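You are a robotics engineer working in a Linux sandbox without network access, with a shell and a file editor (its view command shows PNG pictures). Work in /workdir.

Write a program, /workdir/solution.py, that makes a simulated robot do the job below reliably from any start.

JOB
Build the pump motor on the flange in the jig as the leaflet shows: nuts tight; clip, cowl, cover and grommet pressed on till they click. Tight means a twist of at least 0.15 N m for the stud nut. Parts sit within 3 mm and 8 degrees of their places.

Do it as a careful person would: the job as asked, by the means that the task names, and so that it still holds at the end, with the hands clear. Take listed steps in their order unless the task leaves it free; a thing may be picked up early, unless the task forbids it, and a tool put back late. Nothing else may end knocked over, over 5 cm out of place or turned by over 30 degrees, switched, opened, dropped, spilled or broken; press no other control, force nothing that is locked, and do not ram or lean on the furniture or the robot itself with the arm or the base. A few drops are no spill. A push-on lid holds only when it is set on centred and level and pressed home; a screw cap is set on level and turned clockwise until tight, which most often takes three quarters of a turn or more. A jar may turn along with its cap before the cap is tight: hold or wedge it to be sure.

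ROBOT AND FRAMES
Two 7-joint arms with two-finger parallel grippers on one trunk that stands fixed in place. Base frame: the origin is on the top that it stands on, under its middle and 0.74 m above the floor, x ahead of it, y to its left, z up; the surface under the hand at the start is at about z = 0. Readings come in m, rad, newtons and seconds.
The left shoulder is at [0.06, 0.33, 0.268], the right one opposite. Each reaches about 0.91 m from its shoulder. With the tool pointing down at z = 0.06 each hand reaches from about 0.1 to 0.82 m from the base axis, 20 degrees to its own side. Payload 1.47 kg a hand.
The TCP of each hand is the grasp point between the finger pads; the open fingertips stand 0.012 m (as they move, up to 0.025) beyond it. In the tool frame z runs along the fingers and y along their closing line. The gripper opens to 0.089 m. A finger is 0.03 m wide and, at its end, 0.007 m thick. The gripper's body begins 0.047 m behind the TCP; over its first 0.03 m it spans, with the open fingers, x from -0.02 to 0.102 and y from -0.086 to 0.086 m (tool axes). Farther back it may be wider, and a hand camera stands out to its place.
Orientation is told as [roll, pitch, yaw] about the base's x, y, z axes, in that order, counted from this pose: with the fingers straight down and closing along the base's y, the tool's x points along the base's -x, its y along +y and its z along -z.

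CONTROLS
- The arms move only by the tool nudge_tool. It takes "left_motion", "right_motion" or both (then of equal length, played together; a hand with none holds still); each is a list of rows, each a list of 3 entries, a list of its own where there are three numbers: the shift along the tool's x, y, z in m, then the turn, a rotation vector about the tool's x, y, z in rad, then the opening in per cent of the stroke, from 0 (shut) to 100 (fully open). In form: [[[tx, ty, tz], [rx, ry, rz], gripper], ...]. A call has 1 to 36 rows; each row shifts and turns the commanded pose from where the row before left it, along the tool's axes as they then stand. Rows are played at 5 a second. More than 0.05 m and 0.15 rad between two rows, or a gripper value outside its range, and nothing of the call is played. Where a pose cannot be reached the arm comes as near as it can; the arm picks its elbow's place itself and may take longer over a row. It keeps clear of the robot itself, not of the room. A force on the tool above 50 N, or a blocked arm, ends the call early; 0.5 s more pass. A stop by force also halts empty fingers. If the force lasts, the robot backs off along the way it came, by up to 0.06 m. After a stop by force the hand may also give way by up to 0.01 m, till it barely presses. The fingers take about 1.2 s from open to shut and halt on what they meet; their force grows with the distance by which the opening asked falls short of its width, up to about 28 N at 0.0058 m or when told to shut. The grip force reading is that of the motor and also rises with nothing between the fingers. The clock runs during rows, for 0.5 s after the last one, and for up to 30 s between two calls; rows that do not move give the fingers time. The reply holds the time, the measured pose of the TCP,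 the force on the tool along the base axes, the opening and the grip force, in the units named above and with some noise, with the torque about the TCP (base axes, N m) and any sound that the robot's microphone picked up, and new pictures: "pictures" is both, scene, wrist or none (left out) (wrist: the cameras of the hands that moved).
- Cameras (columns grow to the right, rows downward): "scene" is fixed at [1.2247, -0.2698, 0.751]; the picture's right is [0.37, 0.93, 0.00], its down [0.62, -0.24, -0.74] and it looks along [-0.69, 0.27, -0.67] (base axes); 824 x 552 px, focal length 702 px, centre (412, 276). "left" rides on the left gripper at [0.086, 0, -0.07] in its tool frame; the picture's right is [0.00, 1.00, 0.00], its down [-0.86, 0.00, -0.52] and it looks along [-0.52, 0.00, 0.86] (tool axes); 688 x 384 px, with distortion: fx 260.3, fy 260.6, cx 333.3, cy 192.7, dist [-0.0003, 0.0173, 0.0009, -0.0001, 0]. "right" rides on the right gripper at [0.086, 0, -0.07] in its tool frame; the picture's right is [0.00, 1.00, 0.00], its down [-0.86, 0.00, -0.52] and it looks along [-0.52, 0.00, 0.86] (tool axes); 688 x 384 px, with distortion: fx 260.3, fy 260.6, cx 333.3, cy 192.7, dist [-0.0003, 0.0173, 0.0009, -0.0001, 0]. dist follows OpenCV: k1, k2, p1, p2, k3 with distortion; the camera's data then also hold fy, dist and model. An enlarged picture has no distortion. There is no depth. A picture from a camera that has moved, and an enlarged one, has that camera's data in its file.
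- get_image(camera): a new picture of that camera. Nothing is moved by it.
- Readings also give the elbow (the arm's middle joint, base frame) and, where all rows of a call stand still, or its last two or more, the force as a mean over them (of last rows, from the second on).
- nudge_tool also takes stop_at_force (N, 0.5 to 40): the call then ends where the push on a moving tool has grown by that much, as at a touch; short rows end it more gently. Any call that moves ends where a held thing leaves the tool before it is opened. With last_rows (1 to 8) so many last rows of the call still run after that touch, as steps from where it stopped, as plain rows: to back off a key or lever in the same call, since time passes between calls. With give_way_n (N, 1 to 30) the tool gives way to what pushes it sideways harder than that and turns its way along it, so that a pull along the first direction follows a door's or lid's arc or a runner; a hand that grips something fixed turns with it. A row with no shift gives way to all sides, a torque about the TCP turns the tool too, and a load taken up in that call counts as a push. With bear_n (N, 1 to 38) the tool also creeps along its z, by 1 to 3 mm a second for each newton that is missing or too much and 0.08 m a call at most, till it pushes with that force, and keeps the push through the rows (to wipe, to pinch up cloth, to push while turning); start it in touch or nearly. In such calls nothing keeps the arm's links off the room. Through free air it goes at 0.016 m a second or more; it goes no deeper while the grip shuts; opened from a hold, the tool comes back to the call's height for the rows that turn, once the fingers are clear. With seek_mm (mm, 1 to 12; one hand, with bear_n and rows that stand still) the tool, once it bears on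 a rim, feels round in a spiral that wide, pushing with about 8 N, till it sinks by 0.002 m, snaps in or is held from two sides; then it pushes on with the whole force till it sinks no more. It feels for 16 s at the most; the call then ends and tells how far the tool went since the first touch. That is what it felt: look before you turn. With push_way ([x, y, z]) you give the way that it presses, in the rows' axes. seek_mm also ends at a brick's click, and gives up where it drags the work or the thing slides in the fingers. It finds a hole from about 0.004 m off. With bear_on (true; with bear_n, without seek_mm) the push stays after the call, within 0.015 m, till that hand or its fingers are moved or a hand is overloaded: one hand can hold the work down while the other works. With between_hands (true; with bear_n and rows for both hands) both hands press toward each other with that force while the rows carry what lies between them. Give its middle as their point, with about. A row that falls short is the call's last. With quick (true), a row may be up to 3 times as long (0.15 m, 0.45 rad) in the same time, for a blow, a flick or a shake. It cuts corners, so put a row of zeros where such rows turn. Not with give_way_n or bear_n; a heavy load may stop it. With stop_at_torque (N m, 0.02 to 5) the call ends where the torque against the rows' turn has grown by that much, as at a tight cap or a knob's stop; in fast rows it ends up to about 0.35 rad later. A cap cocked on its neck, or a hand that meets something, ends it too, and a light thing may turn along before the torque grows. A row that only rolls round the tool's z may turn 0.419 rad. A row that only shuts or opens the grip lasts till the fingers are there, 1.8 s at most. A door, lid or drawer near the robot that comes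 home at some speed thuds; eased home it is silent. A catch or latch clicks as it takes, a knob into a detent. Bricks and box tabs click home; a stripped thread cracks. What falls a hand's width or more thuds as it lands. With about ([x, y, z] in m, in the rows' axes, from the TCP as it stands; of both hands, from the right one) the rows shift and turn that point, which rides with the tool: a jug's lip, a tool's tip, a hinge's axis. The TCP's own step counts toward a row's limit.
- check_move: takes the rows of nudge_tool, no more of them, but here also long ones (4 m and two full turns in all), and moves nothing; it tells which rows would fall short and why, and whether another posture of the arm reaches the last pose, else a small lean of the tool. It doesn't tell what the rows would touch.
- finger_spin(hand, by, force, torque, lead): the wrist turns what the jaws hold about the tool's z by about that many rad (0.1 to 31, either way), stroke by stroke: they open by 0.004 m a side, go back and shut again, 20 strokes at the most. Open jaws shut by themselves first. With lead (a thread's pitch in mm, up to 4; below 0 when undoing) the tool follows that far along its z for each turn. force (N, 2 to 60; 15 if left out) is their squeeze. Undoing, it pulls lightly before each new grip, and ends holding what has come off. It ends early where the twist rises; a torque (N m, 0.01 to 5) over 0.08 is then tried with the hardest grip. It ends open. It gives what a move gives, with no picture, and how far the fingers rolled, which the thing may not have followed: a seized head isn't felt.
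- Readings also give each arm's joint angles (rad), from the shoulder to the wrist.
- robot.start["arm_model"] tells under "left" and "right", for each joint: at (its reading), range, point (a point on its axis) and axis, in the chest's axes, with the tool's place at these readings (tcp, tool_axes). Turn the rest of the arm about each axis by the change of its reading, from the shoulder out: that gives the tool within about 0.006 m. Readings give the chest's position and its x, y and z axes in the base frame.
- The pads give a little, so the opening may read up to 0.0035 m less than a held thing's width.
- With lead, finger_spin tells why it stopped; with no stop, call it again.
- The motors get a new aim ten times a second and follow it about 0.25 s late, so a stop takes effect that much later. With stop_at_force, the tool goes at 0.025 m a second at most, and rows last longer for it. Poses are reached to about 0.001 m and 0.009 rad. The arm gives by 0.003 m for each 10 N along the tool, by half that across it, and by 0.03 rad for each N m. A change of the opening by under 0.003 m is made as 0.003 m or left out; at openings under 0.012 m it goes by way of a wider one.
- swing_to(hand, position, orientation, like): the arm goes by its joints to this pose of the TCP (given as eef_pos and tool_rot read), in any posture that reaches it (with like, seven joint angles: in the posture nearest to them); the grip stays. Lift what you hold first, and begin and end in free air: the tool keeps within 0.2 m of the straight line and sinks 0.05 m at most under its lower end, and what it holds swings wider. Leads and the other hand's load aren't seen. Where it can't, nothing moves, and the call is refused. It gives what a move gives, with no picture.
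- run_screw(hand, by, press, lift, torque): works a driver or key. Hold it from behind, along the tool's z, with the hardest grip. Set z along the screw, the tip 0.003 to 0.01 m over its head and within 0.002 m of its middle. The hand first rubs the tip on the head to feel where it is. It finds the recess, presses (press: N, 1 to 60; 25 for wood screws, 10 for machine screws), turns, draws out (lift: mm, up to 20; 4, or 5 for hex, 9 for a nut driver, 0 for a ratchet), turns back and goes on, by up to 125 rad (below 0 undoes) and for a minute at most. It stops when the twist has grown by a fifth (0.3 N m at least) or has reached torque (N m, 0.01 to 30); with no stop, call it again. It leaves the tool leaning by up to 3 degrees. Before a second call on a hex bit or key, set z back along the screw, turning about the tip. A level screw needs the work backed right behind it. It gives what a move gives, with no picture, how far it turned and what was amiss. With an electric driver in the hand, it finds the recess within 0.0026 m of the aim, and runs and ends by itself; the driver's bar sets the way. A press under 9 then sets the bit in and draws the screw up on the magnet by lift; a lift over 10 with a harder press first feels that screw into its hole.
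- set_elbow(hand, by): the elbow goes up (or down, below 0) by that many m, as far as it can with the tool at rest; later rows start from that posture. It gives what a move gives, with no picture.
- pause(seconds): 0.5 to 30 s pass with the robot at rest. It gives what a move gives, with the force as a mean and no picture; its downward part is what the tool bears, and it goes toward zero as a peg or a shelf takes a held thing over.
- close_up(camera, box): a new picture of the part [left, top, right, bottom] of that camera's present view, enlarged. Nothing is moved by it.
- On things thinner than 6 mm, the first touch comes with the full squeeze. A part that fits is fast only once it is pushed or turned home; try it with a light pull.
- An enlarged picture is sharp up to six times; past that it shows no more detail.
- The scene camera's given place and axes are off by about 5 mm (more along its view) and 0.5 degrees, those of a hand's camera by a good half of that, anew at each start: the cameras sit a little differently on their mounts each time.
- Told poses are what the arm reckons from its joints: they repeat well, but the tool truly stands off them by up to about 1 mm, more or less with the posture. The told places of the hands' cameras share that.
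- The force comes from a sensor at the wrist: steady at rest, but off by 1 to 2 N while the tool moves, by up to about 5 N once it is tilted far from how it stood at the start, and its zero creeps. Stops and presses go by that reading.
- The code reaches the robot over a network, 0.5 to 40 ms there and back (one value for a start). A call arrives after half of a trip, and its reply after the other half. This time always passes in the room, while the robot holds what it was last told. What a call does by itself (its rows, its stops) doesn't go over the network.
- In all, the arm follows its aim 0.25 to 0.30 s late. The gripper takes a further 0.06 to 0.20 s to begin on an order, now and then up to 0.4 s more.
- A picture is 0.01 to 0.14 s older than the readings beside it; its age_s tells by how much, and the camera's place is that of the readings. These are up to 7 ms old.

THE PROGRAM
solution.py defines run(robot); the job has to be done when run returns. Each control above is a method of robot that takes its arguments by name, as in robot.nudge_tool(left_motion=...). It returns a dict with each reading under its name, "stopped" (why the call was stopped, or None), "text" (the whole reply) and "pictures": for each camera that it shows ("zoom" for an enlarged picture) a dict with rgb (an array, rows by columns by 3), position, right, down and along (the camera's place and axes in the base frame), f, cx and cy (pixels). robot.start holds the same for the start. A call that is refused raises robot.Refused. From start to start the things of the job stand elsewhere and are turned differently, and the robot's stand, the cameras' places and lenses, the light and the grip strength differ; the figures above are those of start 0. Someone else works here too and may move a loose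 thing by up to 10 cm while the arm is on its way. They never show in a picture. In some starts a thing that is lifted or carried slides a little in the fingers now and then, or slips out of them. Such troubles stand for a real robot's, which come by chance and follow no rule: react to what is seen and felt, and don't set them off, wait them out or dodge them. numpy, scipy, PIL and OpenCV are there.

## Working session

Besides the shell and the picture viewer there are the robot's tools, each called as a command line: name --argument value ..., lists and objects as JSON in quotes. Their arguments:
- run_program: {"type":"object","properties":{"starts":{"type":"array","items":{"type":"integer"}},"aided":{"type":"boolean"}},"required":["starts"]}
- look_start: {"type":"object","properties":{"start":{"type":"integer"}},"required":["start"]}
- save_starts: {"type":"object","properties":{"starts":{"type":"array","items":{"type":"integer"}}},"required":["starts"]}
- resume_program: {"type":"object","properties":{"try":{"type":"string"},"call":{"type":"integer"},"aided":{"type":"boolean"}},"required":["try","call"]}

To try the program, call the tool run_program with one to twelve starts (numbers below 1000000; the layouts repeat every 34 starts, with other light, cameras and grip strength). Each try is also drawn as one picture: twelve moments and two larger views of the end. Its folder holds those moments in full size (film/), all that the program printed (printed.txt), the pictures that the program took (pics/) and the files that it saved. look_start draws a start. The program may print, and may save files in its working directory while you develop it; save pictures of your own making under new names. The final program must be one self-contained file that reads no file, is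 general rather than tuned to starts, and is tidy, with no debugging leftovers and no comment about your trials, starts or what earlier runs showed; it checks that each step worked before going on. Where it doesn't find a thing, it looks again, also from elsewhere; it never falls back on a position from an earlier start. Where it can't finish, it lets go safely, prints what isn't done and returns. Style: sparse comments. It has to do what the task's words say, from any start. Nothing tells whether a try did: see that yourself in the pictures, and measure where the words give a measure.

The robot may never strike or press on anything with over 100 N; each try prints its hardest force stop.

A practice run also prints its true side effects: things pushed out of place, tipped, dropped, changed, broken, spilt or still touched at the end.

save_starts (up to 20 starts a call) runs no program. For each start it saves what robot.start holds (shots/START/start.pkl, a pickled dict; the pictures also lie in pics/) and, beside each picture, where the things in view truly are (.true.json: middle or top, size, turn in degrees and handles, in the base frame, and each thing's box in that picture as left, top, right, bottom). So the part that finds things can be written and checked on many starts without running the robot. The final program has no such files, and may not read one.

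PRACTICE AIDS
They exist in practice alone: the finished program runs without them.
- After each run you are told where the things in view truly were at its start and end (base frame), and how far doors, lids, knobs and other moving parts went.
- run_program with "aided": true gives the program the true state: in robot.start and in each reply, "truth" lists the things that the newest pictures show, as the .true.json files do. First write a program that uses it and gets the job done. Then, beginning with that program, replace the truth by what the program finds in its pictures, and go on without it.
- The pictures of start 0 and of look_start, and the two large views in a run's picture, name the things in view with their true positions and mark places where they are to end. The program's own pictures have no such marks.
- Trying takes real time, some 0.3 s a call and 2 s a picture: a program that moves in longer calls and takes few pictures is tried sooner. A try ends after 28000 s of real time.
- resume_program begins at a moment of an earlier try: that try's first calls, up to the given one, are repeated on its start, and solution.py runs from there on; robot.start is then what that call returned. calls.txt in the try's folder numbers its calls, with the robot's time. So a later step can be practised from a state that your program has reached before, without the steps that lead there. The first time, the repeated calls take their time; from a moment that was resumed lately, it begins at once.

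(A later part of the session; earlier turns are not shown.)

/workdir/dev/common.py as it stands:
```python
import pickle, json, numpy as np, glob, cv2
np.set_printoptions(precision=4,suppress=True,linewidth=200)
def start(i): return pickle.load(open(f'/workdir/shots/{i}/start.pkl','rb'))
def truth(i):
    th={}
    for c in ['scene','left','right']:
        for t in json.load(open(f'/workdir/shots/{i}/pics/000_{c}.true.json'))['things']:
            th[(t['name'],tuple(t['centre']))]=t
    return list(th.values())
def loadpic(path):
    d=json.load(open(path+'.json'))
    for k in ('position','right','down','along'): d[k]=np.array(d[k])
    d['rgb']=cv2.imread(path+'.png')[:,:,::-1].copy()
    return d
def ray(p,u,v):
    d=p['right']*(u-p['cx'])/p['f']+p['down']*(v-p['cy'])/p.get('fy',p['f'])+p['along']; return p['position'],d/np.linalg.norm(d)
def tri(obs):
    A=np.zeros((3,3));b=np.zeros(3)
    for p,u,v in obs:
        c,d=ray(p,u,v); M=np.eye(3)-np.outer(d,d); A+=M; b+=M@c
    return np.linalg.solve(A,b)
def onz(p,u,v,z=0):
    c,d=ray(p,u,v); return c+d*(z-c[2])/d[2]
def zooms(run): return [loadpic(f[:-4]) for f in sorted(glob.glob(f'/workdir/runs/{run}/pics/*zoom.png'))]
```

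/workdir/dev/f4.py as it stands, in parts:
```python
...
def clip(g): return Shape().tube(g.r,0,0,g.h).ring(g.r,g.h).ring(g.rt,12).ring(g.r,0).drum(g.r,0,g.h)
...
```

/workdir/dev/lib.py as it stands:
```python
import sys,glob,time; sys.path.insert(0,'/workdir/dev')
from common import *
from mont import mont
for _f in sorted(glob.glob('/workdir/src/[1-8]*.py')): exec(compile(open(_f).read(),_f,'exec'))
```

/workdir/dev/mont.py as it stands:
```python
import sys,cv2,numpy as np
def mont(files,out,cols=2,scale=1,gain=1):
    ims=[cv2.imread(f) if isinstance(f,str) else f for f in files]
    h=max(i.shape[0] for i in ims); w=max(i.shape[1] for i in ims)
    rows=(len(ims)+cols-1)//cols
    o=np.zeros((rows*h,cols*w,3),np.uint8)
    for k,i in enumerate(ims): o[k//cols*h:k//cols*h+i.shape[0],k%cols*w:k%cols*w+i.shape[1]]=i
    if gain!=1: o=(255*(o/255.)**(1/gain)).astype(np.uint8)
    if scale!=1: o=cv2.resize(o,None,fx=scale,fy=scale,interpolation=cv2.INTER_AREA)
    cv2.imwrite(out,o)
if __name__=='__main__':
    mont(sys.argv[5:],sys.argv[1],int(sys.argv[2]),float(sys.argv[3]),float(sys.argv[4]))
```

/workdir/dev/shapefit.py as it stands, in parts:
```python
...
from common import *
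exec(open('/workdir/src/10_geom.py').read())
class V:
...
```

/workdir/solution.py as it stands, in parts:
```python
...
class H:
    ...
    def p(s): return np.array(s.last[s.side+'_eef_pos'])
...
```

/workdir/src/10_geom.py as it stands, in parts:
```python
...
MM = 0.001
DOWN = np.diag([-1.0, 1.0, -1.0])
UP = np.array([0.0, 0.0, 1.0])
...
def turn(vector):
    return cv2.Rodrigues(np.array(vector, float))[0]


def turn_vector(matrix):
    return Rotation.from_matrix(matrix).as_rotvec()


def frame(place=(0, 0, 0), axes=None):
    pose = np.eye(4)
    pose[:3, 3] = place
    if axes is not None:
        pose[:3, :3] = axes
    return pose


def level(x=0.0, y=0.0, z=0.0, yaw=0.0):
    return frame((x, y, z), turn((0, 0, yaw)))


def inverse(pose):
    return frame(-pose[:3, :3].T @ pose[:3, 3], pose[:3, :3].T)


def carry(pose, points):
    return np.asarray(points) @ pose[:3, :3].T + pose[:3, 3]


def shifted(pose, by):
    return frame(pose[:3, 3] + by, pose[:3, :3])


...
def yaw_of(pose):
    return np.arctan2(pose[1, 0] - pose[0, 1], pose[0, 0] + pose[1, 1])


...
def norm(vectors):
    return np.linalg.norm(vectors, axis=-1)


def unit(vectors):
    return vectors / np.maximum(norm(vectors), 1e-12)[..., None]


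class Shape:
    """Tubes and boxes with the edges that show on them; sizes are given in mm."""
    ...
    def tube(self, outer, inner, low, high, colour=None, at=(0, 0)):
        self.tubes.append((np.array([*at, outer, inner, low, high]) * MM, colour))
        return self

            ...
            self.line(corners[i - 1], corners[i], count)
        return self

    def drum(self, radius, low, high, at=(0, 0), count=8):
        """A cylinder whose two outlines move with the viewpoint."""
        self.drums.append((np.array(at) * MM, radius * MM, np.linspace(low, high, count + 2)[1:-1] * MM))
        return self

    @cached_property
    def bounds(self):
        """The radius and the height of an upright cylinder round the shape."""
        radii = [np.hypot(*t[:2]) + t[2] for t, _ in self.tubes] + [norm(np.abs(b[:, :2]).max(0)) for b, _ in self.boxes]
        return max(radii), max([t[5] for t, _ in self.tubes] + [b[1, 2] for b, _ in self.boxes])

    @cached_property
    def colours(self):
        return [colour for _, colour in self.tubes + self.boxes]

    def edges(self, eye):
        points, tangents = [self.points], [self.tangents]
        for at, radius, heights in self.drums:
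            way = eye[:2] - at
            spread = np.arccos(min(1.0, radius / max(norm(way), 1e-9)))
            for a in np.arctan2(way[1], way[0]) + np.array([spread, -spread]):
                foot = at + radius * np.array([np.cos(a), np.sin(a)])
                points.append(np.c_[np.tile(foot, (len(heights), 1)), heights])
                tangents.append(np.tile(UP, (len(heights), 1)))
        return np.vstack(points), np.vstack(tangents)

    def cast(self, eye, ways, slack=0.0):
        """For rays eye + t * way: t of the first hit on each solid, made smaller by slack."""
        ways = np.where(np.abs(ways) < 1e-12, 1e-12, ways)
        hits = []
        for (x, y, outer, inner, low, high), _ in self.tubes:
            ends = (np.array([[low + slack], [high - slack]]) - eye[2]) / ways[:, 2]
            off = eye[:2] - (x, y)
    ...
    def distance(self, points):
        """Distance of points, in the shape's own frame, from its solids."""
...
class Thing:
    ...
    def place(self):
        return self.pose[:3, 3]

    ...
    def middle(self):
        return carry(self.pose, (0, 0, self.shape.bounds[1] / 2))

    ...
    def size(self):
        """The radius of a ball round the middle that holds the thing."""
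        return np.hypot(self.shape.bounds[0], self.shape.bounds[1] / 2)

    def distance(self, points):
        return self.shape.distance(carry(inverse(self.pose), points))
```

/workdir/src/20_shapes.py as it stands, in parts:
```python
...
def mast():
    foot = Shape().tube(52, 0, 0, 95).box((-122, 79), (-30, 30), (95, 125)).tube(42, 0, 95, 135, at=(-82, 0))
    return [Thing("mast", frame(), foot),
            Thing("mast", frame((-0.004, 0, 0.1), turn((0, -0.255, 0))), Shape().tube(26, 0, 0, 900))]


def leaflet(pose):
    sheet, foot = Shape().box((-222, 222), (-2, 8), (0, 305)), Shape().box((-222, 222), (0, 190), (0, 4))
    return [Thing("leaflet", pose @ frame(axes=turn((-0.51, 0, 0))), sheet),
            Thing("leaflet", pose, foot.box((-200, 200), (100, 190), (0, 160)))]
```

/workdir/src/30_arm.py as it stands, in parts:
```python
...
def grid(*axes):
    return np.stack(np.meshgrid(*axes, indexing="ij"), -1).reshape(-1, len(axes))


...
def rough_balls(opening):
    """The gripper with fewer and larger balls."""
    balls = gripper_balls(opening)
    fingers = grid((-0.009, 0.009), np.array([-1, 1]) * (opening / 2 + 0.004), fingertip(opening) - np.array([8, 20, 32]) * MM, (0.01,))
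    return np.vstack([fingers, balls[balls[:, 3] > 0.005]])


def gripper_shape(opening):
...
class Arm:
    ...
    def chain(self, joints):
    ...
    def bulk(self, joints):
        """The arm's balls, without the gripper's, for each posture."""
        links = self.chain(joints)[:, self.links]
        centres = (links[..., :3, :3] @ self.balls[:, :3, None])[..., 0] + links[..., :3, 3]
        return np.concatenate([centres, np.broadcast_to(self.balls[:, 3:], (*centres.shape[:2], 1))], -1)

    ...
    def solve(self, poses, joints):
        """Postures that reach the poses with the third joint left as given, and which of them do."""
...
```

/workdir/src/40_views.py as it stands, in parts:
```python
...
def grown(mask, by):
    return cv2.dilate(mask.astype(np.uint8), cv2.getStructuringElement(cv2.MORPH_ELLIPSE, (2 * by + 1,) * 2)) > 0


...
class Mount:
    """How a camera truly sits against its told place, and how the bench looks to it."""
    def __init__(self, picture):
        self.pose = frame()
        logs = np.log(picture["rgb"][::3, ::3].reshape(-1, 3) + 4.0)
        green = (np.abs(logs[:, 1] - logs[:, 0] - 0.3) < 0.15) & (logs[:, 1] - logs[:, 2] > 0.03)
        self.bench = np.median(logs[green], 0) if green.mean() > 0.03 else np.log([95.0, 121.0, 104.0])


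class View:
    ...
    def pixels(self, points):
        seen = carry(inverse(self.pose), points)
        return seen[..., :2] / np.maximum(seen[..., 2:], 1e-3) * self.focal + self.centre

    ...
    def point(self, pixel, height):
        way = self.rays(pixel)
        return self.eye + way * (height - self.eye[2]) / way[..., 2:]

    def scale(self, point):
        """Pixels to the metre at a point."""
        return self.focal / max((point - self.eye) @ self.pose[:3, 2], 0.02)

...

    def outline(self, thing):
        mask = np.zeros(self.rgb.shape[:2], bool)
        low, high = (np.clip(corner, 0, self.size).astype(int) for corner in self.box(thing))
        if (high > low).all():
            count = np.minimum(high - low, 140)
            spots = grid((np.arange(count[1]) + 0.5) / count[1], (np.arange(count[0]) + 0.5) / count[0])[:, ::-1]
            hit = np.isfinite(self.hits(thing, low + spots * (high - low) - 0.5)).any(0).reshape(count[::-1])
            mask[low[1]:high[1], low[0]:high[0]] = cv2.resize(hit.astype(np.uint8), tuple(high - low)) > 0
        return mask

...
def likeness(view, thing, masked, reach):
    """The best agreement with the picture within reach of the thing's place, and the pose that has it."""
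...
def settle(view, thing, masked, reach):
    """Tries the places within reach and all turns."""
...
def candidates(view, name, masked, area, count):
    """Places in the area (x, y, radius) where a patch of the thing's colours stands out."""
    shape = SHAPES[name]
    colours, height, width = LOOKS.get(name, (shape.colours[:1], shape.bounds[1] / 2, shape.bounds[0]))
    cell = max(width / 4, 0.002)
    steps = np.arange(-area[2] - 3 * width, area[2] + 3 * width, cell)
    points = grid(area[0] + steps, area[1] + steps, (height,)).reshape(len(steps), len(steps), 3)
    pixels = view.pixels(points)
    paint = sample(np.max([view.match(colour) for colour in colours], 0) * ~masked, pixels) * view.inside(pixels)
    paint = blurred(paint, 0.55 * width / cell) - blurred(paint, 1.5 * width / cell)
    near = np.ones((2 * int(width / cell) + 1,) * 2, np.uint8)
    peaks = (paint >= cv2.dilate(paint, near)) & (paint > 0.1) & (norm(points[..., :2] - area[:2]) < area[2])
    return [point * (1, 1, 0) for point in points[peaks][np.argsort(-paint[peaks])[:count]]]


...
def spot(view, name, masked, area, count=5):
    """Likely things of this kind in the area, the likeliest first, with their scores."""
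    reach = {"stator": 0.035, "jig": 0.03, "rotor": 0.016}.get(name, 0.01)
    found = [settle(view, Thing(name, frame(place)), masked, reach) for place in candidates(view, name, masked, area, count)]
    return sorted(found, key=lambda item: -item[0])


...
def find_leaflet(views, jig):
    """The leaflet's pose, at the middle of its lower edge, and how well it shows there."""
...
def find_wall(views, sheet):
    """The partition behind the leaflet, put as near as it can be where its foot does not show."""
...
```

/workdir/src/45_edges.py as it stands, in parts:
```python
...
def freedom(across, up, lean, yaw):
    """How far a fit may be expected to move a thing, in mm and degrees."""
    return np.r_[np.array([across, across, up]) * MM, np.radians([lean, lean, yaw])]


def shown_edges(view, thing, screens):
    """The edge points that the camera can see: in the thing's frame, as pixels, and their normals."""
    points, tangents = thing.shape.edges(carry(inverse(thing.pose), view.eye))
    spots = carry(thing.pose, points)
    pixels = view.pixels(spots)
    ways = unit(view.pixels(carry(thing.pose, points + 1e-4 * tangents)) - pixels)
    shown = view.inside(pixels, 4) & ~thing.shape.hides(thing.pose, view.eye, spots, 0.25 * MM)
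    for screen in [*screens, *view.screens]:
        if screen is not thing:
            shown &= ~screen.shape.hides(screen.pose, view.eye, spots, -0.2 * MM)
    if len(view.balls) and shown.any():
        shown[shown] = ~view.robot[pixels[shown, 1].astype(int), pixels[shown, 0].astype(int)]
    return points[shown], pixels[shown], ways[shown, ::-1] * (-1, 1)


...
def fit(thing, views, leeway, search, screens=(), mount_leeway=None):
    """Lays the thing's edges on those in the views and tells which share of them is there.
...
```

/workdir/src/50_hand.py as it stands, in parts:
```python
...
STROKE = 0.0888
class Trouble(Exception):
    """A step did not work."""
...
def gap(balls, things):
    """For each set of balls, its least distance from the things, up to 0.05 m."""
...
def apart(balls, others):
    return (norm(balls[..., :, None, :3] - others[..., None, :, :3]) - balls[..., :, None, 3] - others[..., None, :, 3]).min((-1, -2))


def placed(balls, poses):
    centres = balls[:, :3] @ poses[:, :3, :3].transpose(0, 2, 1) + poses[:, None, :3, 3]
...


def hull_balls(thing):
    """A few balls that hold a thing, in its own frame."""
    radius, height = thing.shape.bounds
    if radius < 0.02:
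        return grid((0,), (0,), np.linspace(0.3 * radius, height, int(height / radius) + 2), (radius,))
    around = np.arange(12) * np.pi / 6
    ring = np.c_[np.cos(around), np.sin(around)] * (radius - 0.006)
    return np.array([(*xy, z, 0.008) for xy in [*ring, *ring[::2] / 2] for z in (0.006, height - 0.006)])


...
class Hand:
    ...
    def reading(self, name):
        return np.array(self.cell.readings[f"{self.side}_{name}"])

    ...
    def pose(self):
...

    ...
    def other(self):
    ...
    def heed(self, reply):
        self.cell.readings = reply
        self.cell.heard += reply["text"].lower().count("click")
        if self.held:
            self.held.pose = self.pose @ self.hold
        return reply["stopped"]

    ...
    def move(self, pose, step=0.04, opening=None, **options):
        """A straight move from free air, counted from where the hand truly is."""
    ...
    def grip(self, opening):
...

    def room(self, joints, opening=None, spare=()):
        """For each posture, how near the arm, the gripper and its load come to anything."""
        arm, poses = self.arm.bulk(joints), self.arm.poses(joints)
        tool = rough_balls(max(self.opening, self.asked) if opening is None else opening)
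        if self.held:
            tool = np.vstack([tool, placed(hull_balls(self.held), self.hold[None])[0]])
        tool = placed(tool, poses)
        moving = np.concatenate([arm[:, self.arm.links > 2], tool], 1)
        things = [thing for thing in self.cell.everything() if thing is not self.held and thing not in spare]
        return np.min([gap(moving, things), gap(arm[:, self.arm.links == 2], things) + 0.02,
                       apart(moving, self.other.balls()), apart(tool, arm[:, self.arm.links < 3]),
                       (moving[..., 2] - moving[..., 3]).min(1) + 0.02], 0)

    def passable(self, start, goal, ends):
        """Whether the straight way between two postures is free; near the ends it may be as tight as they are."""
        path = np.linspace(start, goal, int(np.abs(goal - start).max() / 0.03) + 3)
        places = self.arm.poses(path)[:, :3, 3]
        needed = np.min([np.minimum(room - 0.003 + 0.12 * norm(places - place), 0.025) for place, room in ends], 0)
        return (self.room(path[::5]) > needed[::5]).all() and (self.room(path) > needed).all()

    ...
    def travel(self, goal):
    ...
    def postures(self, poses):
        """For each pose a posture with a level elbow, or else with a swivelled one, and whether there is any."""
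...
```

```bash
cd /workdir && python3 - <<'E'
s=open('src/40_views.py').read()
a=s.index("    @cached_property\n    def robot(self):"); b=s.index("    @cached_property\n    def tones")
s=s[:a]+'''    @cached_property
    def arms(self):
        mask = np.zeros(self.rgb.shape[:2], np.uint8)
        for ball, pixel in zip(self.balls, self.pixels(self.balls[:, :3])):
            way = ball[:3] - self.eye
            slant = way @ self.pose[:3, 2] / norm(way)
            if slant > 0.5:
                radius = (ball[3] + 0.006) * self.scale(ball[:3]) / slant
                cv2.circle(mask, tuple(int(x) for x in pixel), int(radius), 1, -1)
        return mask > 0

    @cached_property
    def robot(self):
        """Where the robot stands in the picture."""
        return self.arms | self.covered(self.screens, 5)

    def covered(self, things, margin):
        return grown(np.any([np.zeros(self.rgb.shape[:2], bool), *map(self.outline, things)], 0), margin)

'''+s[b:]
s=s.replace('''        self.pose = frame()
        logs''','''        self.pose = frame()
        self.learn_bench(picture["rgb"])

    def learn_bench(self, rgb):
        logs''').replace('logs = np.log(picture["rgb"][::3','logs = np.log(rgb[::3')
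open('src/40_views.py','w').write(s)
s=open('src/45_edges.py').read()
s=s.replace('''    if len(view.balls) and shown.any():
        shown[shown] = ~view.robot[''','''    shown[shown] = ~view.arms[''').replace('''        if screen is not thing:
''','''        if screen is not thing and view.may_hide(screen, thing):
''')
open('src/45_edges.py','w').write(s)
s=open('src/40_views.py').read()
s=s.replace('''    def outline(self, thing):''','''    def may_hide(self, screen, thing):
        way, off = thing.middle - self.eye, screen.middle - self.eye
        return norm(off - way * np.clip(off @ way / (way @ way), 0, 1)) < screen.size + thing.size

    def outline(self, thing):''')
s=s.replace('''        radius, height = thing.shape.bounds
        corners = self.pixels(carry(thing.pose, grid((-radius, radius), (-radius, radius), (0, height))))
''','''        corners = self.pixels(carry(thing.pose, grid(*thing.shape.extent.T)))
''')
open('src/40_views.py','w').write(s)
s=open('src/10_geom.py').read()
a=s.index("    @cached_property\n    def bounds"); b=s.index("    @cached_property\n    def colours")
s=s[:a]+'''    @cached_property
    def extent(self):
        corners = [[(x - r, y - r, low), (x + r, y + r, high)] for (x, y, r, _, low, high), _ in self.tubes]
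        corners = np.vstack(corners + [box for box, _ in self.boxes])
        return np.array([corners.min(0), corners.max(0)])

    @cached_property
    def radius(self):
        """How far the shape stands out from its own z axis."""
        return max([np.hypot(*tube[:2]) + tube[2] for tube, _ in self.tubes]
                   + [norm(np.abs(box[:, :2]).max(0)) for box, _ in self.boxes])

    @property
    def height(self):
        return self.extent[1, 2]

'''+s[b:]
s=s.replace("carry(self.pose, (0, 0, self.shape.bounds[1] / 2))","carry(self.pose, self.shape.extent.mean(0))")
s=s.replace("np.hypot(self.shape.bounds[0], self.shape.bounds[1] / 2)","min(norm(np.ptp(self.shape.extent, axis=0)) / 2, np.hypot(self.shape.radius, np.ptp(self.shape.extent[:, 2]) / 2))")
open('src/10_geom.py','w').write(s)
s=open('src/40_views.py').read()
s=s.replace("shape.bounds[1] / 2, shape.bounds[0]","shape.height / 2, shape.radius")
open('src/40_views.py','w').write(s)
s=open('src/50_hand.py').read()
s=s.replace("radius, height = thing.shape.bounds","radius, height = thing.shape.radius, thing.shape.height")
a=s.index("    def room(self"); b=s.index("    def passable")
s=s[:a]+'''    def room(self, joints, opening=None, fingers=True):
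        """For each posture, how near the arm, the gripper and its load come to anything."""
        arm, links = self.arm.bulk(joints), self.arm.links
        tool = rough_balls(max(self.opening, self.asked) if opening is None else opening)
        if not fingers:
            tool = tool[tool[:, 2] < -0.075]
        elif self.held:
            tool = np.vstack([tool, placed(hull_balls(self.held), self.hold[None])[0]])
        tool = placed(tool, self.arm.poses(joints))
        moving = np.concatenate([arm[:, links > 2], tool], 1)
        things = [thing for thing in self.cell.everything() if thing is not self.held]
        return np.min([gap(moving, things), gap(arm[:, links == 2], things) + 0.02,
                       apart(moving, self.other.balls()), apart(tool, arm[:, links < 3]),
                       (moving[..., 2] - moving[..., 3]).min(1) + 0.01], 0)

'''+s[b:]
s=s.replace('''        self.cell.readings = reply
''','''        self.cell.readings = reply
        log(self, reply)  # DEV
''')
open('src/50_hand.py','w').write(s)
E
cat > src/60_cell.py <<'E'
# ---------------------------------------------------------------- the bench and what is on it

def tool_pose(place, yaw, tilt=0.0):
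    """Fingers down, the camera towards yaw; a tilt leans the fingers that way."""
    return frame(place, turn((0, 0, yaw + np.pi)) @ DOWN @ turn((0, tilt, 0)))


def heading(way):
    return np.arctan2(way[1], way[0])


class Cell:
    def __init__(self, robot):
        self.robot, self.readings, self.heard = robot, robot.start, 0
        self.scene = Mount(robot.start["pictures"]["scene"])
        self.hands = [Hand(self, side) for side in ("left", "right")]
        self.mast, self.furniture, self.jig = mast(), [], None
        self.loose, self.built = [], []
        self.unseen = [Thing("unseen", frame(), Shape().box((-1500, 1500), (-1500, 1500), (0, 133)))]

    def everything(self):
        return [*self.mast, *self.furniture, *self.unseen, *self.standing()]

    def standing(self):
        held = [hand.held for hand in self.hands]
        return [thing for thing in [self.jig, *self.built, *self.loose] if thing and thing not in held]

    def look(self, hand=None, point=None, radius=None):
        """A picture by the hand's camera, or by the scene camera: all of it, or so far round a point."""
        start = self.robot.start["pictures"][hand.side if hand else "scene"]
        mount = hand.mount if hand else self.scene
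        whole = View(start, mount)
        if hand:
            whole.told = hand.pose @ hand.camera
        centre, half = whole.size / 2, whole.size / 2
        if point is not None:
            way = unit(point - whole.eye) @ whole.pose[:3, :3]
            half = half * np.clip(radius * whole.scale(point) / max(way[2], 0.5) / half[1], 1 / 6, 1)
            centre = np.clip(whole.pixels(point), half, whole.size - half)
        box = [int(round(x)) for x in (*(centre - half), *(centre + half))]
        view = View(self.robot.close_up(camera=hand.side if hand else "scene", box=box)["pictures"]["zoom"], mount)
        view.screens = list(self.mast)
        view.balls = np.vstack([each.balls() for each in self.hands if each is not hand])
        if hand:
            view.screens.append(Thing("gripper", hand.pose, gripper_shape(hand.opening)))
            view.balls = np.vstack([view.balls, hand.arm.bulk(hand.joints)[0, hand.arm.links < 2]])
        keep(self, view, hand)  # DEV
        return view

    def look_at(self, hand, thing, margin=0.006):
        return self.look(hand, thing.middle, thing.size + margin)

    def masked(self, view, but=None):
        others = [thing for thing in self.standing() if thing is not but]
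        return view.robot | view.covered(others, 1) | view.covered(self.furniture[:2], 4)

    # ------------------------------------------------------------ getting to know the place

    def first_look(self):
        views = [self.look(hand) for hand in (None, *self.hands)]
        found = [item for view in views for item in spot(view, "jig", view.robot, np.array([0.45, 0, 0.5]))]
        score, self.jig = max(found, key=lambda item: item[0], default=(0, None))
        if score < 0.62:
            raise Trouble("the jig is not to be seen")
        self.map_furniture(views)
        return views

    def map_furniture(self, views):
        sheet, _ = find_leaflet(views, self.jig)
        self.furniture = [*leaflet(sheet), find_wall(views, sheet)]
        say("leaflet", sheet[:2, 3], np.degrees(yaw_of(sheet)), "wall", (inverse(sheet) @ self.furniture[2].pose)[1, 3])  # DEV

    def free_hands(self):
        """A hand that starts behind the partition is lifted over its top."""
        wall = self.furniture[2].pose
        for hand in self.hands:
            if carry(inverse(wall), hand.pose[:3, 3])[1] > 0 and hand.pose[2, 3] < 0.57:
                hand.grip(0.02)
                hand.move(shifted(hand.pose, (0.58 - hand.pose[2, 3]) * UP), stop_at_force=12)

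    def park(self, hand, away_from=None):
        """Folds the arm away where it is furthest from the work."""
        work = np.array([self.jig.place, self.jig.place if away_from is None else away_from])
        column = np.array([(*place[:2], z, 0.0) for place in work for z in (0.15, 0.3, 0.45)])
        poses = [tool_pose(hand.arm.shoulder * (1, 1, 0) + (reach * np.cos(a), reach * np.sin(a), 0.37), a + roll)
                 for a in np.arange(-2.8, 2.81, 0.2) for reach in (0.24, 0.32) for roll in (0, 1.57, -1.57)]
        joints, good = hand.postures(poses)
        joints = np.vstack([hand.joints, joints[good]])
        balls = np.concatenate([hand.arm.bulk(joints)[:, hand.arm.links > 2], placed(rough_balls(STROKE), hand.arm.poses(joints))], 1)
        merit = np.minimum(apart(balls, column), 0.33) + 4 * np.minimum(hand.room(joints, STROKE), 0.04)
        merit -= 0.015 * np.abs(joints - hand.joints).max(1) + 0.02 * (np.arange(len(joints)) > 0)
        for best in np.argsort(-merit)[:6]:
            try:
                return best and hand.travel(joints[best])
            except Trouble:
                continue

    def visit(self, hand, poses):
        """Goes to each pose that the hand can get to."""
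        joints, good = hand.postures(poses)
        joints = joints[good & (hand.room(joints) > 0.012)]
        order = np.argsort(joints[:, 6]) if len(joints) else []
        for goal in joints[order[::-1] if hand.joints[6] > 0 else order]:
            try:
                hand.travel(goal)
            except Trouble:
                continue
            yield

    def calibrate(self, hand):
        """Finds the jig and the camera's true seat from views on all sides."""
        self.park(hand.other)
        outward = heading(self.jig.place - hand.arm.shoulder)
        poses = [tool_pose(self.jig.place, outward + roll) @ frame(offset)
                 for roll, offset in ((0.6, (0, 0.04, -0.175)), (1.9, (-0.02, -0.04, -0.175)), (3.14, (0, 0, -0.23)),
                                      (-1.9, (0.02, 0.04, -0.175)), (-0.6, (0, -0.04, -0.175)))]
        close, wide = [], []
        for _ in self.visit(hand, poses):
            close.append(self.look(hand, self.jig.place + 0.05 * UP, 0.08))
            wide.append(self.look(hand))
        if len(close) < 3:
            raise Trouble(f"the {hand.side} hand cannot get round the jig")
        hand.mount.learn_bench(np.vstack([view.rgb for view in wide]))
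        if not hand.other.calibrated:
            self.jig = max((settle(view, self.jig, view.robot, 0.025) for view in wide), key=lambda item: item[0])[1]
        for search in (0.008, 0.002):
            support = fit(self.jig, close, freedom(5, 0.05, 0.01, 3), search, self.loose, freedom(3, 3, 0.4, 0.4))
            if not hand.other.calibrated:
                turned = [Thing("jig", self.jig.pose @ level(yaw=i * np.pi / 2)) for i in range(4)]
                self.jig = max(turned, key=lambda jig: fit(jig, close, freedom(1, 0.05, 0.01, 0.5), 0, self.loose))
        say("calibrated", hand.side, len(close), support, self.jig.place / MM, np.degrees(yaw_of(self.jig.pose)), hand.mount.pose[:3, 3] / MM, turn_vector(hand.mount.pose[:3, :3]) / MM)  # DEV
        if support < 0.45:
            raise Trouble("the jig cannot be measured")
        hand.calibrated = True
        return wide

    # ------------------------------------------------------------ finding the parts

    def missing(self):
        known = [thing.name for thing in [self.jig, *self.built, *self.loose]]
        return [name for name in SHAPES if known.count(name) < COUNTS[name]]

    def confirm(self, hand, thing, reach):
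        """Looks closely at a thing, corrects its pose and tells how sure it is to be there."""
        view = self.look_at(hand, thing, reach + 0.004)
        masked, screens = self.masked(view, thing), self.standing()
        trials = [Thing(thing.name, thing.pose), Thing(thing.name, likeness(view, thing, masked, reach)[1])]
        scores = [fit(trial, [view], freedom(5, 0.4, 0.01, 5 if thing.name in PERIODS else 0.01), search, screens)
                  * likeness(view, trial, masked, 0)[0] for trial, search in zip(trials, (reach, 0.003))]
        best = int(np.argmax(scores))
        say("  confirm", thing.name, np.round(scores, 2), trials[best].place / MM, "moved", (trials[best].place - thing.place) / MM)  # DEV
        if scores[best] > SURE:
            thing.pose = trials[best].pose
        return scores[best]

    def scan(self, hand, view=None):
        """Adds the missing things that this camera sees from where it is."""
        view = view or self.look(hand)
        masked, area = self.masked(view), np.r_[self.jig.place[:2], 0.68]
        found = [item for name in self.missing() for item in spot(view, name, masked, area, COUNTS[name] + 3)]
        for score, thing in sorted(found, key=lambda item: -item[0]):
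            free = all(other.distance(thing.middle[None])[0] > 0.004 for other in self.standing())
            before = carry(inverse(self.furniture[2].pose), thing.place)[1] < 0
            if score > 0.45 and free and before and thing.name in self.missing():
                say("  try", thing.name, round(score, 2))  # DEV
                if self.confirm(hand, thing, 0.006) > SURE:
                    self.loose.append(thing)

    def survey(self, wanted=None):
        """Looks from one place after another till the wanted things are found."""
        def done():
            return not set(self.missing()) & set(wanted or SHAPES)

        hands = sorted((hand for hand in self.hands if hand.calibrated), key=lambda hand: norm(hand.pose[:3, 3] - self.jig.place))
        self.scan(hands[0])
        for radius in (0.0, 0.22, 0.38):
            for hand in hands[:1] if radius == 0 else hands:
                if not done():
                    self.park(hand.other)
                    turns = np.arange(0.5, 2 * np.pi, np.pi / (2 if radius == 0 else 4)) + heading(self.jig.place - hand.arm.shoulder)
                    poses = [tool_pose(self.jig.place + (radius * np.cos(a), radius * np.sin(a), 0.3 - radius / 5), a + np.pi * (radius < 0.3))
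                             for a in turns]
                    for _ in self.visit(hand, poses):
                        self.scan(hand)
                        if done():
                            break
                    else:
                        self.scan(None)
        return done()


SURE = 0.33
E
cat > src/05_dev.py <<'E'
import time as _time, pickle as _pickle  # DEV
_t0 = _time.time(); _n = [0]; _pics = [0]  # DEV
def say(*a): print("[%d %.0fs]" % (_n[0], _time.time() - _t0), *[np.round(x, 2) if isinstance(x, (float, np.ndarray, np.floating)) else x for x in a], flush=True)  # DEV
def log(hand, r):  # DEV
    _n[0] += 1; e = inverse(hand.aim) @ hand.pose  # DEV
    extra = [l for l in r["text"].split("\n") if not any(l.startswith(k) for k in ("time_s", "left_", "right_", "chest"))]  # DEV
    say("    ", hand.side[0], "t %.1f" % r["time_s"], "p", hand.pose[:3, 3] / MM, "err", (hand.pose[:3, 3] - hand.aim[:3, 3]) / MM, "F", hand.reading("ft_force"), "w %.1f" % (hand.opening / MM), "q3,7", hand.joints[[2, 6]], *extra)  # DEV
def keep(cell, view, hand):  # DEV
    _n[0] += 1; _pics[0] += 1  # DEV
    view.number = _pics[0]  # DEV
E
cat > src/90_run.py <<'E'
def run(robot):
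    np.set_printoptions(suppress=True, linewidth=200)
    cell = Cell(robot)
    views = cell.first_look()
    cell.free_hands()
    hands = sorted(cell.hands, key=lambda hand: -norm(hand.arm.shoulder - cell.jig.place))
    for hand in hands:
        views += cell.calibrate(hand)
        cell.map_furniture(views)
    say("survey", cell.survey(), cell.missing())
    for thing in cell.loose:
        say(thing.name, thing.place / MM, np.degrees(yaw_of(thing.pose)))
E
cat > dev/build.sh <<'E'
#!/bin/bash
cd /workdir
python3 - "$1" <<'P'
import glob,sys
final=sys.argv[1]=='final'
parts=[open(f).read().strip('\n') for f in sorted(glob.glob('src/*.py'))]
if final: parts=['\n'.join(l for l in p.split('\n') if not l.endswith('# DEV')) for p in parts]
open('solution.py','w').write('\n\n\n'.join(p for p in parts if p.strip())+'\n')
P
python3 -m py_compile solution.py && rm -rf __pycache__ && wc -l solution.py
E
chmod +x dev/build.sh; dev/build.sh; sed -i "s#src/\[1-8\]\*#src/[0-8]*#" dev/lib.py; python3 dev/t3.py 4 8
```

```text
1277 solution.py
4 1.3 [0.85 0.84 0.81 0.54] [ 0.3903 -0.1038] leaf 0.76 yaw -40.0 jig [-0.0502 -0.2175] -6 wall 0.220 -44.0
8 1.2 [0.79 0.51 0.5  0.47] [ 0.3844 -0.1749] leaf 0.71 yaw -42.6 jig [ 0.1148 -0.23  ] -5 wall 0.210 -43.1
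```

run_program --starts '[9,8,0]' --aided true

```text
start 9: the program crashed; ended at 16 s after 10 calls; force stops 0; side effects: none; picture: runs/008_start9/film.png
truly, at the start (base frame, m): motor bearing middle [0.361, 0.095, 0.004], turned -37.0 degrees; motor stator middle [0.2, 0.212, 0.03], turned 9.0 degrees; motor rotor middle [0.352, -0.127, 0.066], turned 173.0 degrees; motor bearing middle [0.591, -0.02, 0.004], turned 102.0 degrees; bearing spacer middle [0.292, 0.18, 0.004], turned -82.0 degrees; rear shield middle [0.661, 0.151, 0.01], turned -168.0 degrees; dust seal middle [0.457, -0.066, 0.004], turned -67.0 degrees; motor fan middle [0.891, 0.098, 0.006], turned 38.0 degrees; motor capacitor middle [0.367, -0.063, 0.019], turned -20.0 degrees; connector block middle [0.232, -0.04, 0.018], turned 161.0 degrees; stud nut middle [0.464, -0.218, 0.007], turned -174.0 degrees; stud nut middle [0.397, -0.203, 0.007], turned 102.0 degrees; stud nut middle [0.45, 0.166, 0.007], turned 162.0 degrees; fan clip middle [0.464, -0.17, 0.006], turned -134.0 degrees; motor cowl middle [0.692, 0.021, 0.023], turned -134.0 degrees; box cover middle [0.751, -0.149, 0.013], turned -1.0 degrees
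truly, at the end (base frame, m): motor bearing middle [0.361, 0.095, 0.004], turned -37.0 degrees; motor stator middle [0.2, 0.212, 0.03], turned 9.0 degrees; motor rotor middle [0.352, -0.127, 0.066], turned 173.0 degrees; motor bearing middle [0.591, -0.02, 0.004], turned 102.0 degrees; bearing spacer middle [0.292, 0.18, 0.004], turned -82.0 degrees; rear shield middle [0.661, 0.151, 0.01], turned -168.0 degrees; dust seal middle [0.457, -0.066, 0.004], turned -67.0 degrees; motor fan middle [0.891, 0.098, 0.006], turned 38.0 degrees; motor capacitor middle [0.367, -0.063, 0.019], turned -20.0 degrees; connector block middle [0.232, -0.04, 0.018], turned 161.0 degrees; stud nut middle [0.464, -0.218, 0.007], turned -174.0 degrees; stud nut middle [0.397, -0.203, 0.007], turned 102.0 degrees; stud nut middle [0.45, 0.166, 0.007], turned 162.0 degrees; fan clip middle [0.464, -0.17, 0.006], turned -134.0 degrees; motor cowl middle [0.692, 0.021, 0.023], turned -134.0 degrees; box cover middle [0.751, -0.149, 0.013], turned -1.0 degrees
[3 4s] leaflet [0.5  0.27] -3.03 wall 0.21
[4 19s]      r t 12.9 p [495.2   7.4 174.6] err [ 121.4  123.4 -199.6] F [-0.4 -0.1 -0.6] w 88.8 q3,7 [ 0.02 -1.95]
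[7 21s]      r t 14.1 p [579.8 -78.6 208. ] err [ 84.52 -85.91  33.  ] F [-0.5  0.  -0.1] w 88.8 q3,7 [ 0.1  -1.97]
[8 22s]      r t 16.2 p [536.9  42.  175.5] err [-42.72 120.81 -32.27] F [ 0.3 -0.1  0.4] w 88.8 q3,7 [ 0.02 -0.65]
Traceback (most recent call last):
  File "solution.py", line 1273, in run
    views += cell.calibrate(hand)
             ~~~~~~~~~~~~~~^^^^^^
  File "solution.py", line 1193, in calibrate
    raise Trouble(f"the {hand.side} hand cannot get round the jig")
<run_path>.Trouble: the right hand cannot get round the jig

start 8: the program ran to its end; ended at 118 s after 170 calls; force stops 0; side effects: none; picture: runs/008_start8/film.png
truly, at the start (base frame, m): motor bearing middle [0.106, -0.167, 0.004], turned -132.0 degrees; motor stator middle [0.125, 0.088, 0.03], turned -144.0 degrees; motor rotor middle [0.561, -0.199, 0.066], turned 47.0 degrees; motor bearing middle [0.472, -0.014, 0.004], turned 138.0 degrees; bearing spacer middle [0.368, -0.323, 0.004], turned -99.0 degrees; rear shield middle [0.68, -0.178, 0.01], turned -118.0 degrees; dust seal middle [0.217, 0.059, 0.004], turned 149.0 degrees; motor fan middle [0.253, -0.018, 0.006], turned 141.0 degrees; motor capacitor middle [0.298, 0.054, 0.019], turned -67.0 degrees; connector block middle [0.19, -0.038, 0.018], turned 157.0 degrees; stud nut middle [0.408, -0.041, 0.007], turned 101.0 degrees; stud nut middle [0.291, -0.082, 0.007], turned -102.0 degrees; stud nut middle [0.599, -0.378, 0.007], turned -130.0 degrees; fan clip middle [0.188, -0.203, 0.006], turned 1.0 degrees; motor cowl middle [0.503, -0.261, 0.023], turned -106.0 degrees; box cover middle [0.169, -0.301, 0.013], turned -147.0 degrees
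truly, at the end (base frame, m): motor bearing middle [0.106, -0.167, 0.004], turned -132.0 degrees; motor stator middle [0.125, 0.088, 0.03], turned -144.0 degrees; motor rotor middle [0.561, -0.199, 0.066], turned 47.0 degrees; motor bearing middle [0.472, -0.014, 0.004], turned 138.0 degrees; bearing spacer middle [0.368, -0.323, 0.004], turned -99.0 degrees; rear shield middle [0.68, -0.178, 0.01], turned -118.0 degrees; dust seal middle [0.217, 0.059, 0.004], turned 149.0 degrees; motor fan middle [0.253, -0.018, 0.006], turned 141.0 degrees; motor capacitor middle [0.298, 0.054, 0.019], turned -67.0 degrees; connector block middle [0.19, -0.038, 0.018], turned 157.0 degrees; stud nut middle [0.408, -0.041, 0.007], turned 101.0 degrees; stud nut middle [0.291, -0.082, 0.007], turned -102.0 degrees; stud nut middle [0.599, -0.378, 0.007], turned -130.0 degrees; fan clip middle [0.188, -0.203, 0.006], turned 1.0 degrees; motor cowl middle [0.503, -0.261, 0.023], turned -106.0 degrees; box cover middle [0.169, -0.301, 0.013], turned -147.0 degrees
p [458.4   6.2 253.2] err [-236.2   407.82   29.2 ] F [ 0.3 -0.3 -0.2] w 88.7 q3,7 [ 0.04 -0.24]
[154 131s]      r t 103.7 p [ 81.9  48.4 224.4] err [-376.99   42.33  -27.92] F [ 0.3 -0.4 -0.4] w 88.7 q3,7 [ 0.04 -1.01]
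[155 132s]   try stand 0.85
[156 133s]   confirm stand [0.25 0.21] [369.96  -9.08   0.03] moved [ 0.34 -0.19  0.03]
[156 133s]   try stand 0.52
[157 133s]   confirm stand [0.01 0.01] [ -74.24 -371.74   -0.01] moved [-2.82  6.93 -0.01]
[158 134s]   try stand 0.54
[159 135s]   confirm stand [0.06 0.06] [-136.05 -307.28   -0.  ] moved [-1.28 -0.01 -0.  ]
[159 135s]   try stand 0.5
[160 136s]   confirm stand [0.04 0.04] [  57.85 -499.13    0.  ] moved [ 0.31 -0.54  0.  ]
[161 137s]      r t 107.9 p [ 407.2 -239.3  299.4] err [ 324.93 -287.84   75.4 ] F [ 0.2  0.  -0.4] w 88.7 q3,7 [ 0.01 -1.29]
[162 139s]      r t 110.8 p [ 233.  -599.5  370.3] err [-173.33 -360.82   71.65] F [ 0.2 -0.2 -0.4] w 88.7 q3,7 [-0.04 -1.55]
[163 141s]      l t 116.2 p [279.9 187.3 223.8] err [ -93.52  -79.13 -146.2 ] F [ 0.2 -0.1  0. ] w 88.7 q3,7 [0.04 2.41]
[164 142s]   try stand 0.93
[165 143s]   confirm stand [0.24 0.28] [369.17  -9.73   0.03] moved [-0.64 -1.2   0.03]
[165 143s]   try stand 0.47
[166 144s]   confirm stand [0.03 0.03] [-134.81 -304.43   -0.04] moved [ 6.    2.05 -0.04]
[167 145s]   try stand 0.91
[168 145s]   confirm stand [0.22 0.25] [386.58  -9.47   0.01] moved [-2.   -1.27  0.01]
[168 145s]   try stand 0.54
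[169 146s]   confirm stand [0.01 0.01] [-134.88 -308.94    0.  ] moved [-0.11 -1.67  0.  ]
[169 146s]   try stand 0.52
[170 147s]   confirm stand [0.06 0.07] [ 777.58 -626.78    0.09] moved [ 6.71 -8.54  0.09]
[170 147s] survey False ['stand', 'connector']
[170 147s] socket [ 661.05 -349.43    0.03] 45.1
[170 147s] fan [252.75 -17.59   0.08] 0.0
[170 147s] grommet [ 433.51 -387.36    0.06] 0.0
[170 147s] capacitor [297.63  55.37   0.13] -0.0
[170 147s] cowl [ 503.09 -260.74   -0.48] 0.0
[170 147s] seal [216.27  60.2    0.11] -0.0
[170 147s] nut [ 598.56 -376.91   -0.11] -0.0
[170 147s] spacer [ 368.14 -322.29    0.14] -0.0
[170 147s] nut [407.58 -40.39  -0.14] -0.0
[170 147s] bearing [471.46 -12.75  -0.02] -0.0
[170 147s] nut [290.64 -81.06  -0.17] 0.0
[170 147s] shield [ 668.87 -171.1    -0.07] -117.81
[170 147s] stator [134.76  74.     0.02] -143.39
[170 147s] rotor [ 560.4  -197.84    0.01] -0.0
[170 147s] cover [ 168.19 -300.98    0.  ] 32.98
[170 147s] bearing [ 104.55 -167.02   -0.02] 0.0
[170 147s] clip [ 187.11 -202.84    0.03] 0.0

start 0: the program ran to its end; ended at 159 s after 200 calls; force stops 0; side effects: none; picture: runs/008_start0/film.png
truly, at the start (base frame, m): motor bearing middle [0.359, -0.078, 0.004], turned -148.0 degrees; motor stator middle [0.253, 0.115, 0.03], turned -31.0 degrees; motor rotor middle [0.146, 0.09, 0.066], turned -96.0 degrees; motor bearing middle [0.522, 0.209, 0.004], turned -64.0 degrees; bearing spacer middle [0.336, -0.001, 0.004], turned -15.0 degrees; rear shield middle [0.694, 0.171, 0.01], turned -84.0 degrees; dust seal middle [0.11, 0.195, 0.004], turned 180.0 degrees; motor fan middle [0.379, 0.106, 0.006], turned -89.0 degrees; motor capacitor middle [0.305, 0.215, 0.019], turned -92.0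 degrees; connector block middle [0.423, 0.181, 0.018], turned 176.0 degrees; stud nut middle [0.15, -0.04, 0.007], turned 141.0 degrees; stud nut middle [0.529, -0.107, 0.007], turned -50.0 degrees; stud nut middle [0.594, 0.002, 0.007], turned 165.0 degrees; fan clip middle [0.625, -0.103, 0.006], turned 134.0 degrees; motor cowl middle [0.864, 0.029, 0.023], turned -162.0 degrees; box cover middle [0.833, 0.232, 0.013], turned 105.0 degrees
truly, at the end (base frame, m): motor bearing middle [0.359, -0.078, 0.004], turned -148.0 degrees; motor stator middle [0.253, 0.115, 0.03], turned -31.0 degrees; motor rotor middle [0.146, 0.09, 0.066], turned -96.0 degrees; motor bearing middle [0.522, 0.209, 0.004], turned -64.0 degrees; bearing spacer middle [0.336, -0.001, 0.004], turned -15.0 degrees; rear shield middle [0.694, 0.171, 0.01], turned -84.0 degrees; dust seal middle [0.11, 0.195, 0.004], turned 180.0 degrees; motor fan middle [0.379, 0.106, 0.006], turned -89.0 degrees; motor capacitor middle [0.305, 0.215, 0.019], turned -92.0 degrees; connector block middle [0.423, 0.181, 0.018], turned 176.0 degrees; stud nut middle [0.15, -0.04, 0.007], turned 141.0 degrees; stud nut middle [0.529, -0.107, 0.007], turned -50.0 degrees; stud nut middle [0.594, 0.002, 0.007], turned 165.0 degrees; fan clip middle [0.625, -0.103, 0.006], turned 134.0 degrees; motor cowl middle [0.864, 0.029, 0.023], turned -162.0 degrees; box cover middle [0.833, 0.232, 0.013], turned 105.0 degrees
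 1
[184 155s]      r t 146.2 p [ 154.5 -107.   223.7] err [-219.02  286.57 -146.3 ] F [-0.1  0.1  0.1] w 88.8 q3,7 [-0.   -2.39] hardest press of base, trunk or arm so far: 50 N stops so far: 1
[185 156s]   try stand 0.62
[186 156s]   confirm stand [0.2  0.21] [368.35 156.34  -0.01] moved [-0.76 -1.82 -0.01]
[186 156s]   try stand 0.54
[187 157s]   confirm stand [0.04 0.03] [ 223.11 -412.11   -0.04] moved [-4.07  5.72 -0.04]
[187 157s]   try connector 0.52
[188 157s]   confirm connector [0.16 0.2 ] [418.57 177.43  -0.08] moved [ 2.12  3.76 -0.08]
[189 159s]      r t 149.8 p [146.2 182.6 224.3] err [ -8.72 289.99   0.3 ] F [-0.1  0.4  0.2] w 88.8 q3,7 [ 0.1  -1.37] hardest press of base, trunk or arm so far: 50 N stops so far: 1
[190 160s]   try stand 0.91
[191 161s]   confirm stand [0.2  0.22] [367.78 154.8   -0.01] moved [-2.67 -0.54 -0.01]
[191 161s]   try stand 0.54
[192 161s]   confirm stand [0.02 0.03] [ 224.78 -413.22   -0.07] moved [ 5.94  4.75 -0.07]
[193 163s]      r t 153.6 p [478.5  43.6 226.7] err [ 332.73 -139.71    2.7 ] F [0.2 0.8 0.2] w 88.8 q3,7 [ 0.06 -0.08] hardest press of base, trunk or arm so far: 50 N stops so far: 1
[194 164s]      r t 155.8 p [ 657.5 -297.3  223.8] err [ 178.7  -340.57   -2.75] F [ 0.1  0.6 -0.3] w 88.8 q3,7 [0.01 1.21] hardest press of base, trunk or arm so far: 50 N stops so far: 1
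[195 165s]   try stand 0.52
[196 165s]   confirm stand [0.4 0.4] [365.7  155.04   0.  ] moved [ 2.54 -1.48  0.  ]
[197 167s]      r t 158.4 p [ 366.3 -305.9  224.3] err [-291.33   -8.57    0.3 ] F [-0.1  0.2  0. ] w 88.8 q3,7 [0. 2.] hardest press of base, trunk or arm so far: 50 N stops so far: 1
[199 168s] survey False ['connector']
[199 168s] fan [379.85 105.44  -0.01] 0.0
[199 168s] nut [149.86 -41.32  -0.16] 0.0
[199 168s] nut [ 530.23 -110.     -0.13] 0.0
[199 168s] stator [263.98 130.5    0.03] -28.66
[199 168s] spacer [336.38  -2.15   0.22] 0.0
[199 168s] clip [ 626.3  -105.47    0.05] 0.0
[199 168s] nut [595.4   -0.02  -0.28] -0.0
[199 168s] socket [817.7  117.87   0.03] 90.01
[199 168s] grommet [533.33 136.31  -0.02] 0.0
[199 168s] cowl [866.81  26.64   0.16] -0.0
[199 168s] rotor [147.26  89.47  -0.07] 0.0
[199 168s] bearing [359.98 -79.59   0.02] 0.0
[199 168s] capacitor [306.04 214.97   0.06] -0.0
[199 168s] bearing [523.51 208.64  -0.05] 0.0
[199 168s] shield [683.91 169.18   0.11] -84.36
[199 168s] cover [836.6  232.06   0.03] 105.27
[199 168s] seal [112.38 194.4   -0.13] 0.0
[199 168s] stand [365.7  155.04   0.  ] -0.2
```

```bash
cd /workdir && ls runs/008_start0/film runs/008_start0/pics | head -30; python3 - <<'E'
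import sys; sys.path.insert(0,'dev')
from lib import *
s=start(0); a=Arm(s,'left'); q=np.array(s['left_joint angles'])
T=a.poses(q)[0]
for z in (.354,.45,.52,.58):
    q,ok=a.solve(frame((.28,.662,z),T[:3,:3])[None],q); q=q[0]; L=a.chain(q)[0]
    print(z,ok,q.round(2),[carry(L[i],a.points[i]).round(3) for i in (3,5,6)])
E
```

```text
runs/008_start0/film:
00_0s.png
01_20s.png
02_34s.png
03_52s.png
04_64s.png
05_75s.png
06_87s.png
07_98s.png
08_110s.png
09_130s.png
10_146s.png
11_159s.png

runs/008_start0/pics:
000_left.json
000_left.png
000_right.json
000_right.png
000_scene.json
000_scene.png
001_zoom.json
001_zoom.png
002_zoom.json
002_zoom.png
003_zoom.json
003_zoom.png
013_zoom.json
013_zoom.png
014_zoom.json
0.354 [ True] [-1.62 -0.32  0.53  1.96  0.16  1.46  2.  ] [array([0.089, 0.282, 0.56 ]), array([0.248, 0.593, 0.601]), array([0.28 , 0.662, 0.504])]
0.45 [ True] [-1.63 -0.23  0.53  1.6   0.12  1.74  2.04] [array([0.088, 0.31 , 0.564]), array([0.245, 0.594, 0.697]), array([0.28 , 0.662, 0.6  ])]
0.52 [ True] [-1.56 -0.07  0.53  1.23  0.04  1.96  2.12] [array([0.087, 0.355, 0.563]), array([0.24 , 0.597, 0.767]), array([0.28 , 0.662, 0.67 ])]
0.58 [ True] [-1.31  0.24  0.53  0.62 -0.16  2.3   2.24] [array([0.115, 0.434, 0.541]), array([0.233, 0.602, 0.827]), array([0.28 , 0.662, 0.73 ])]
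```

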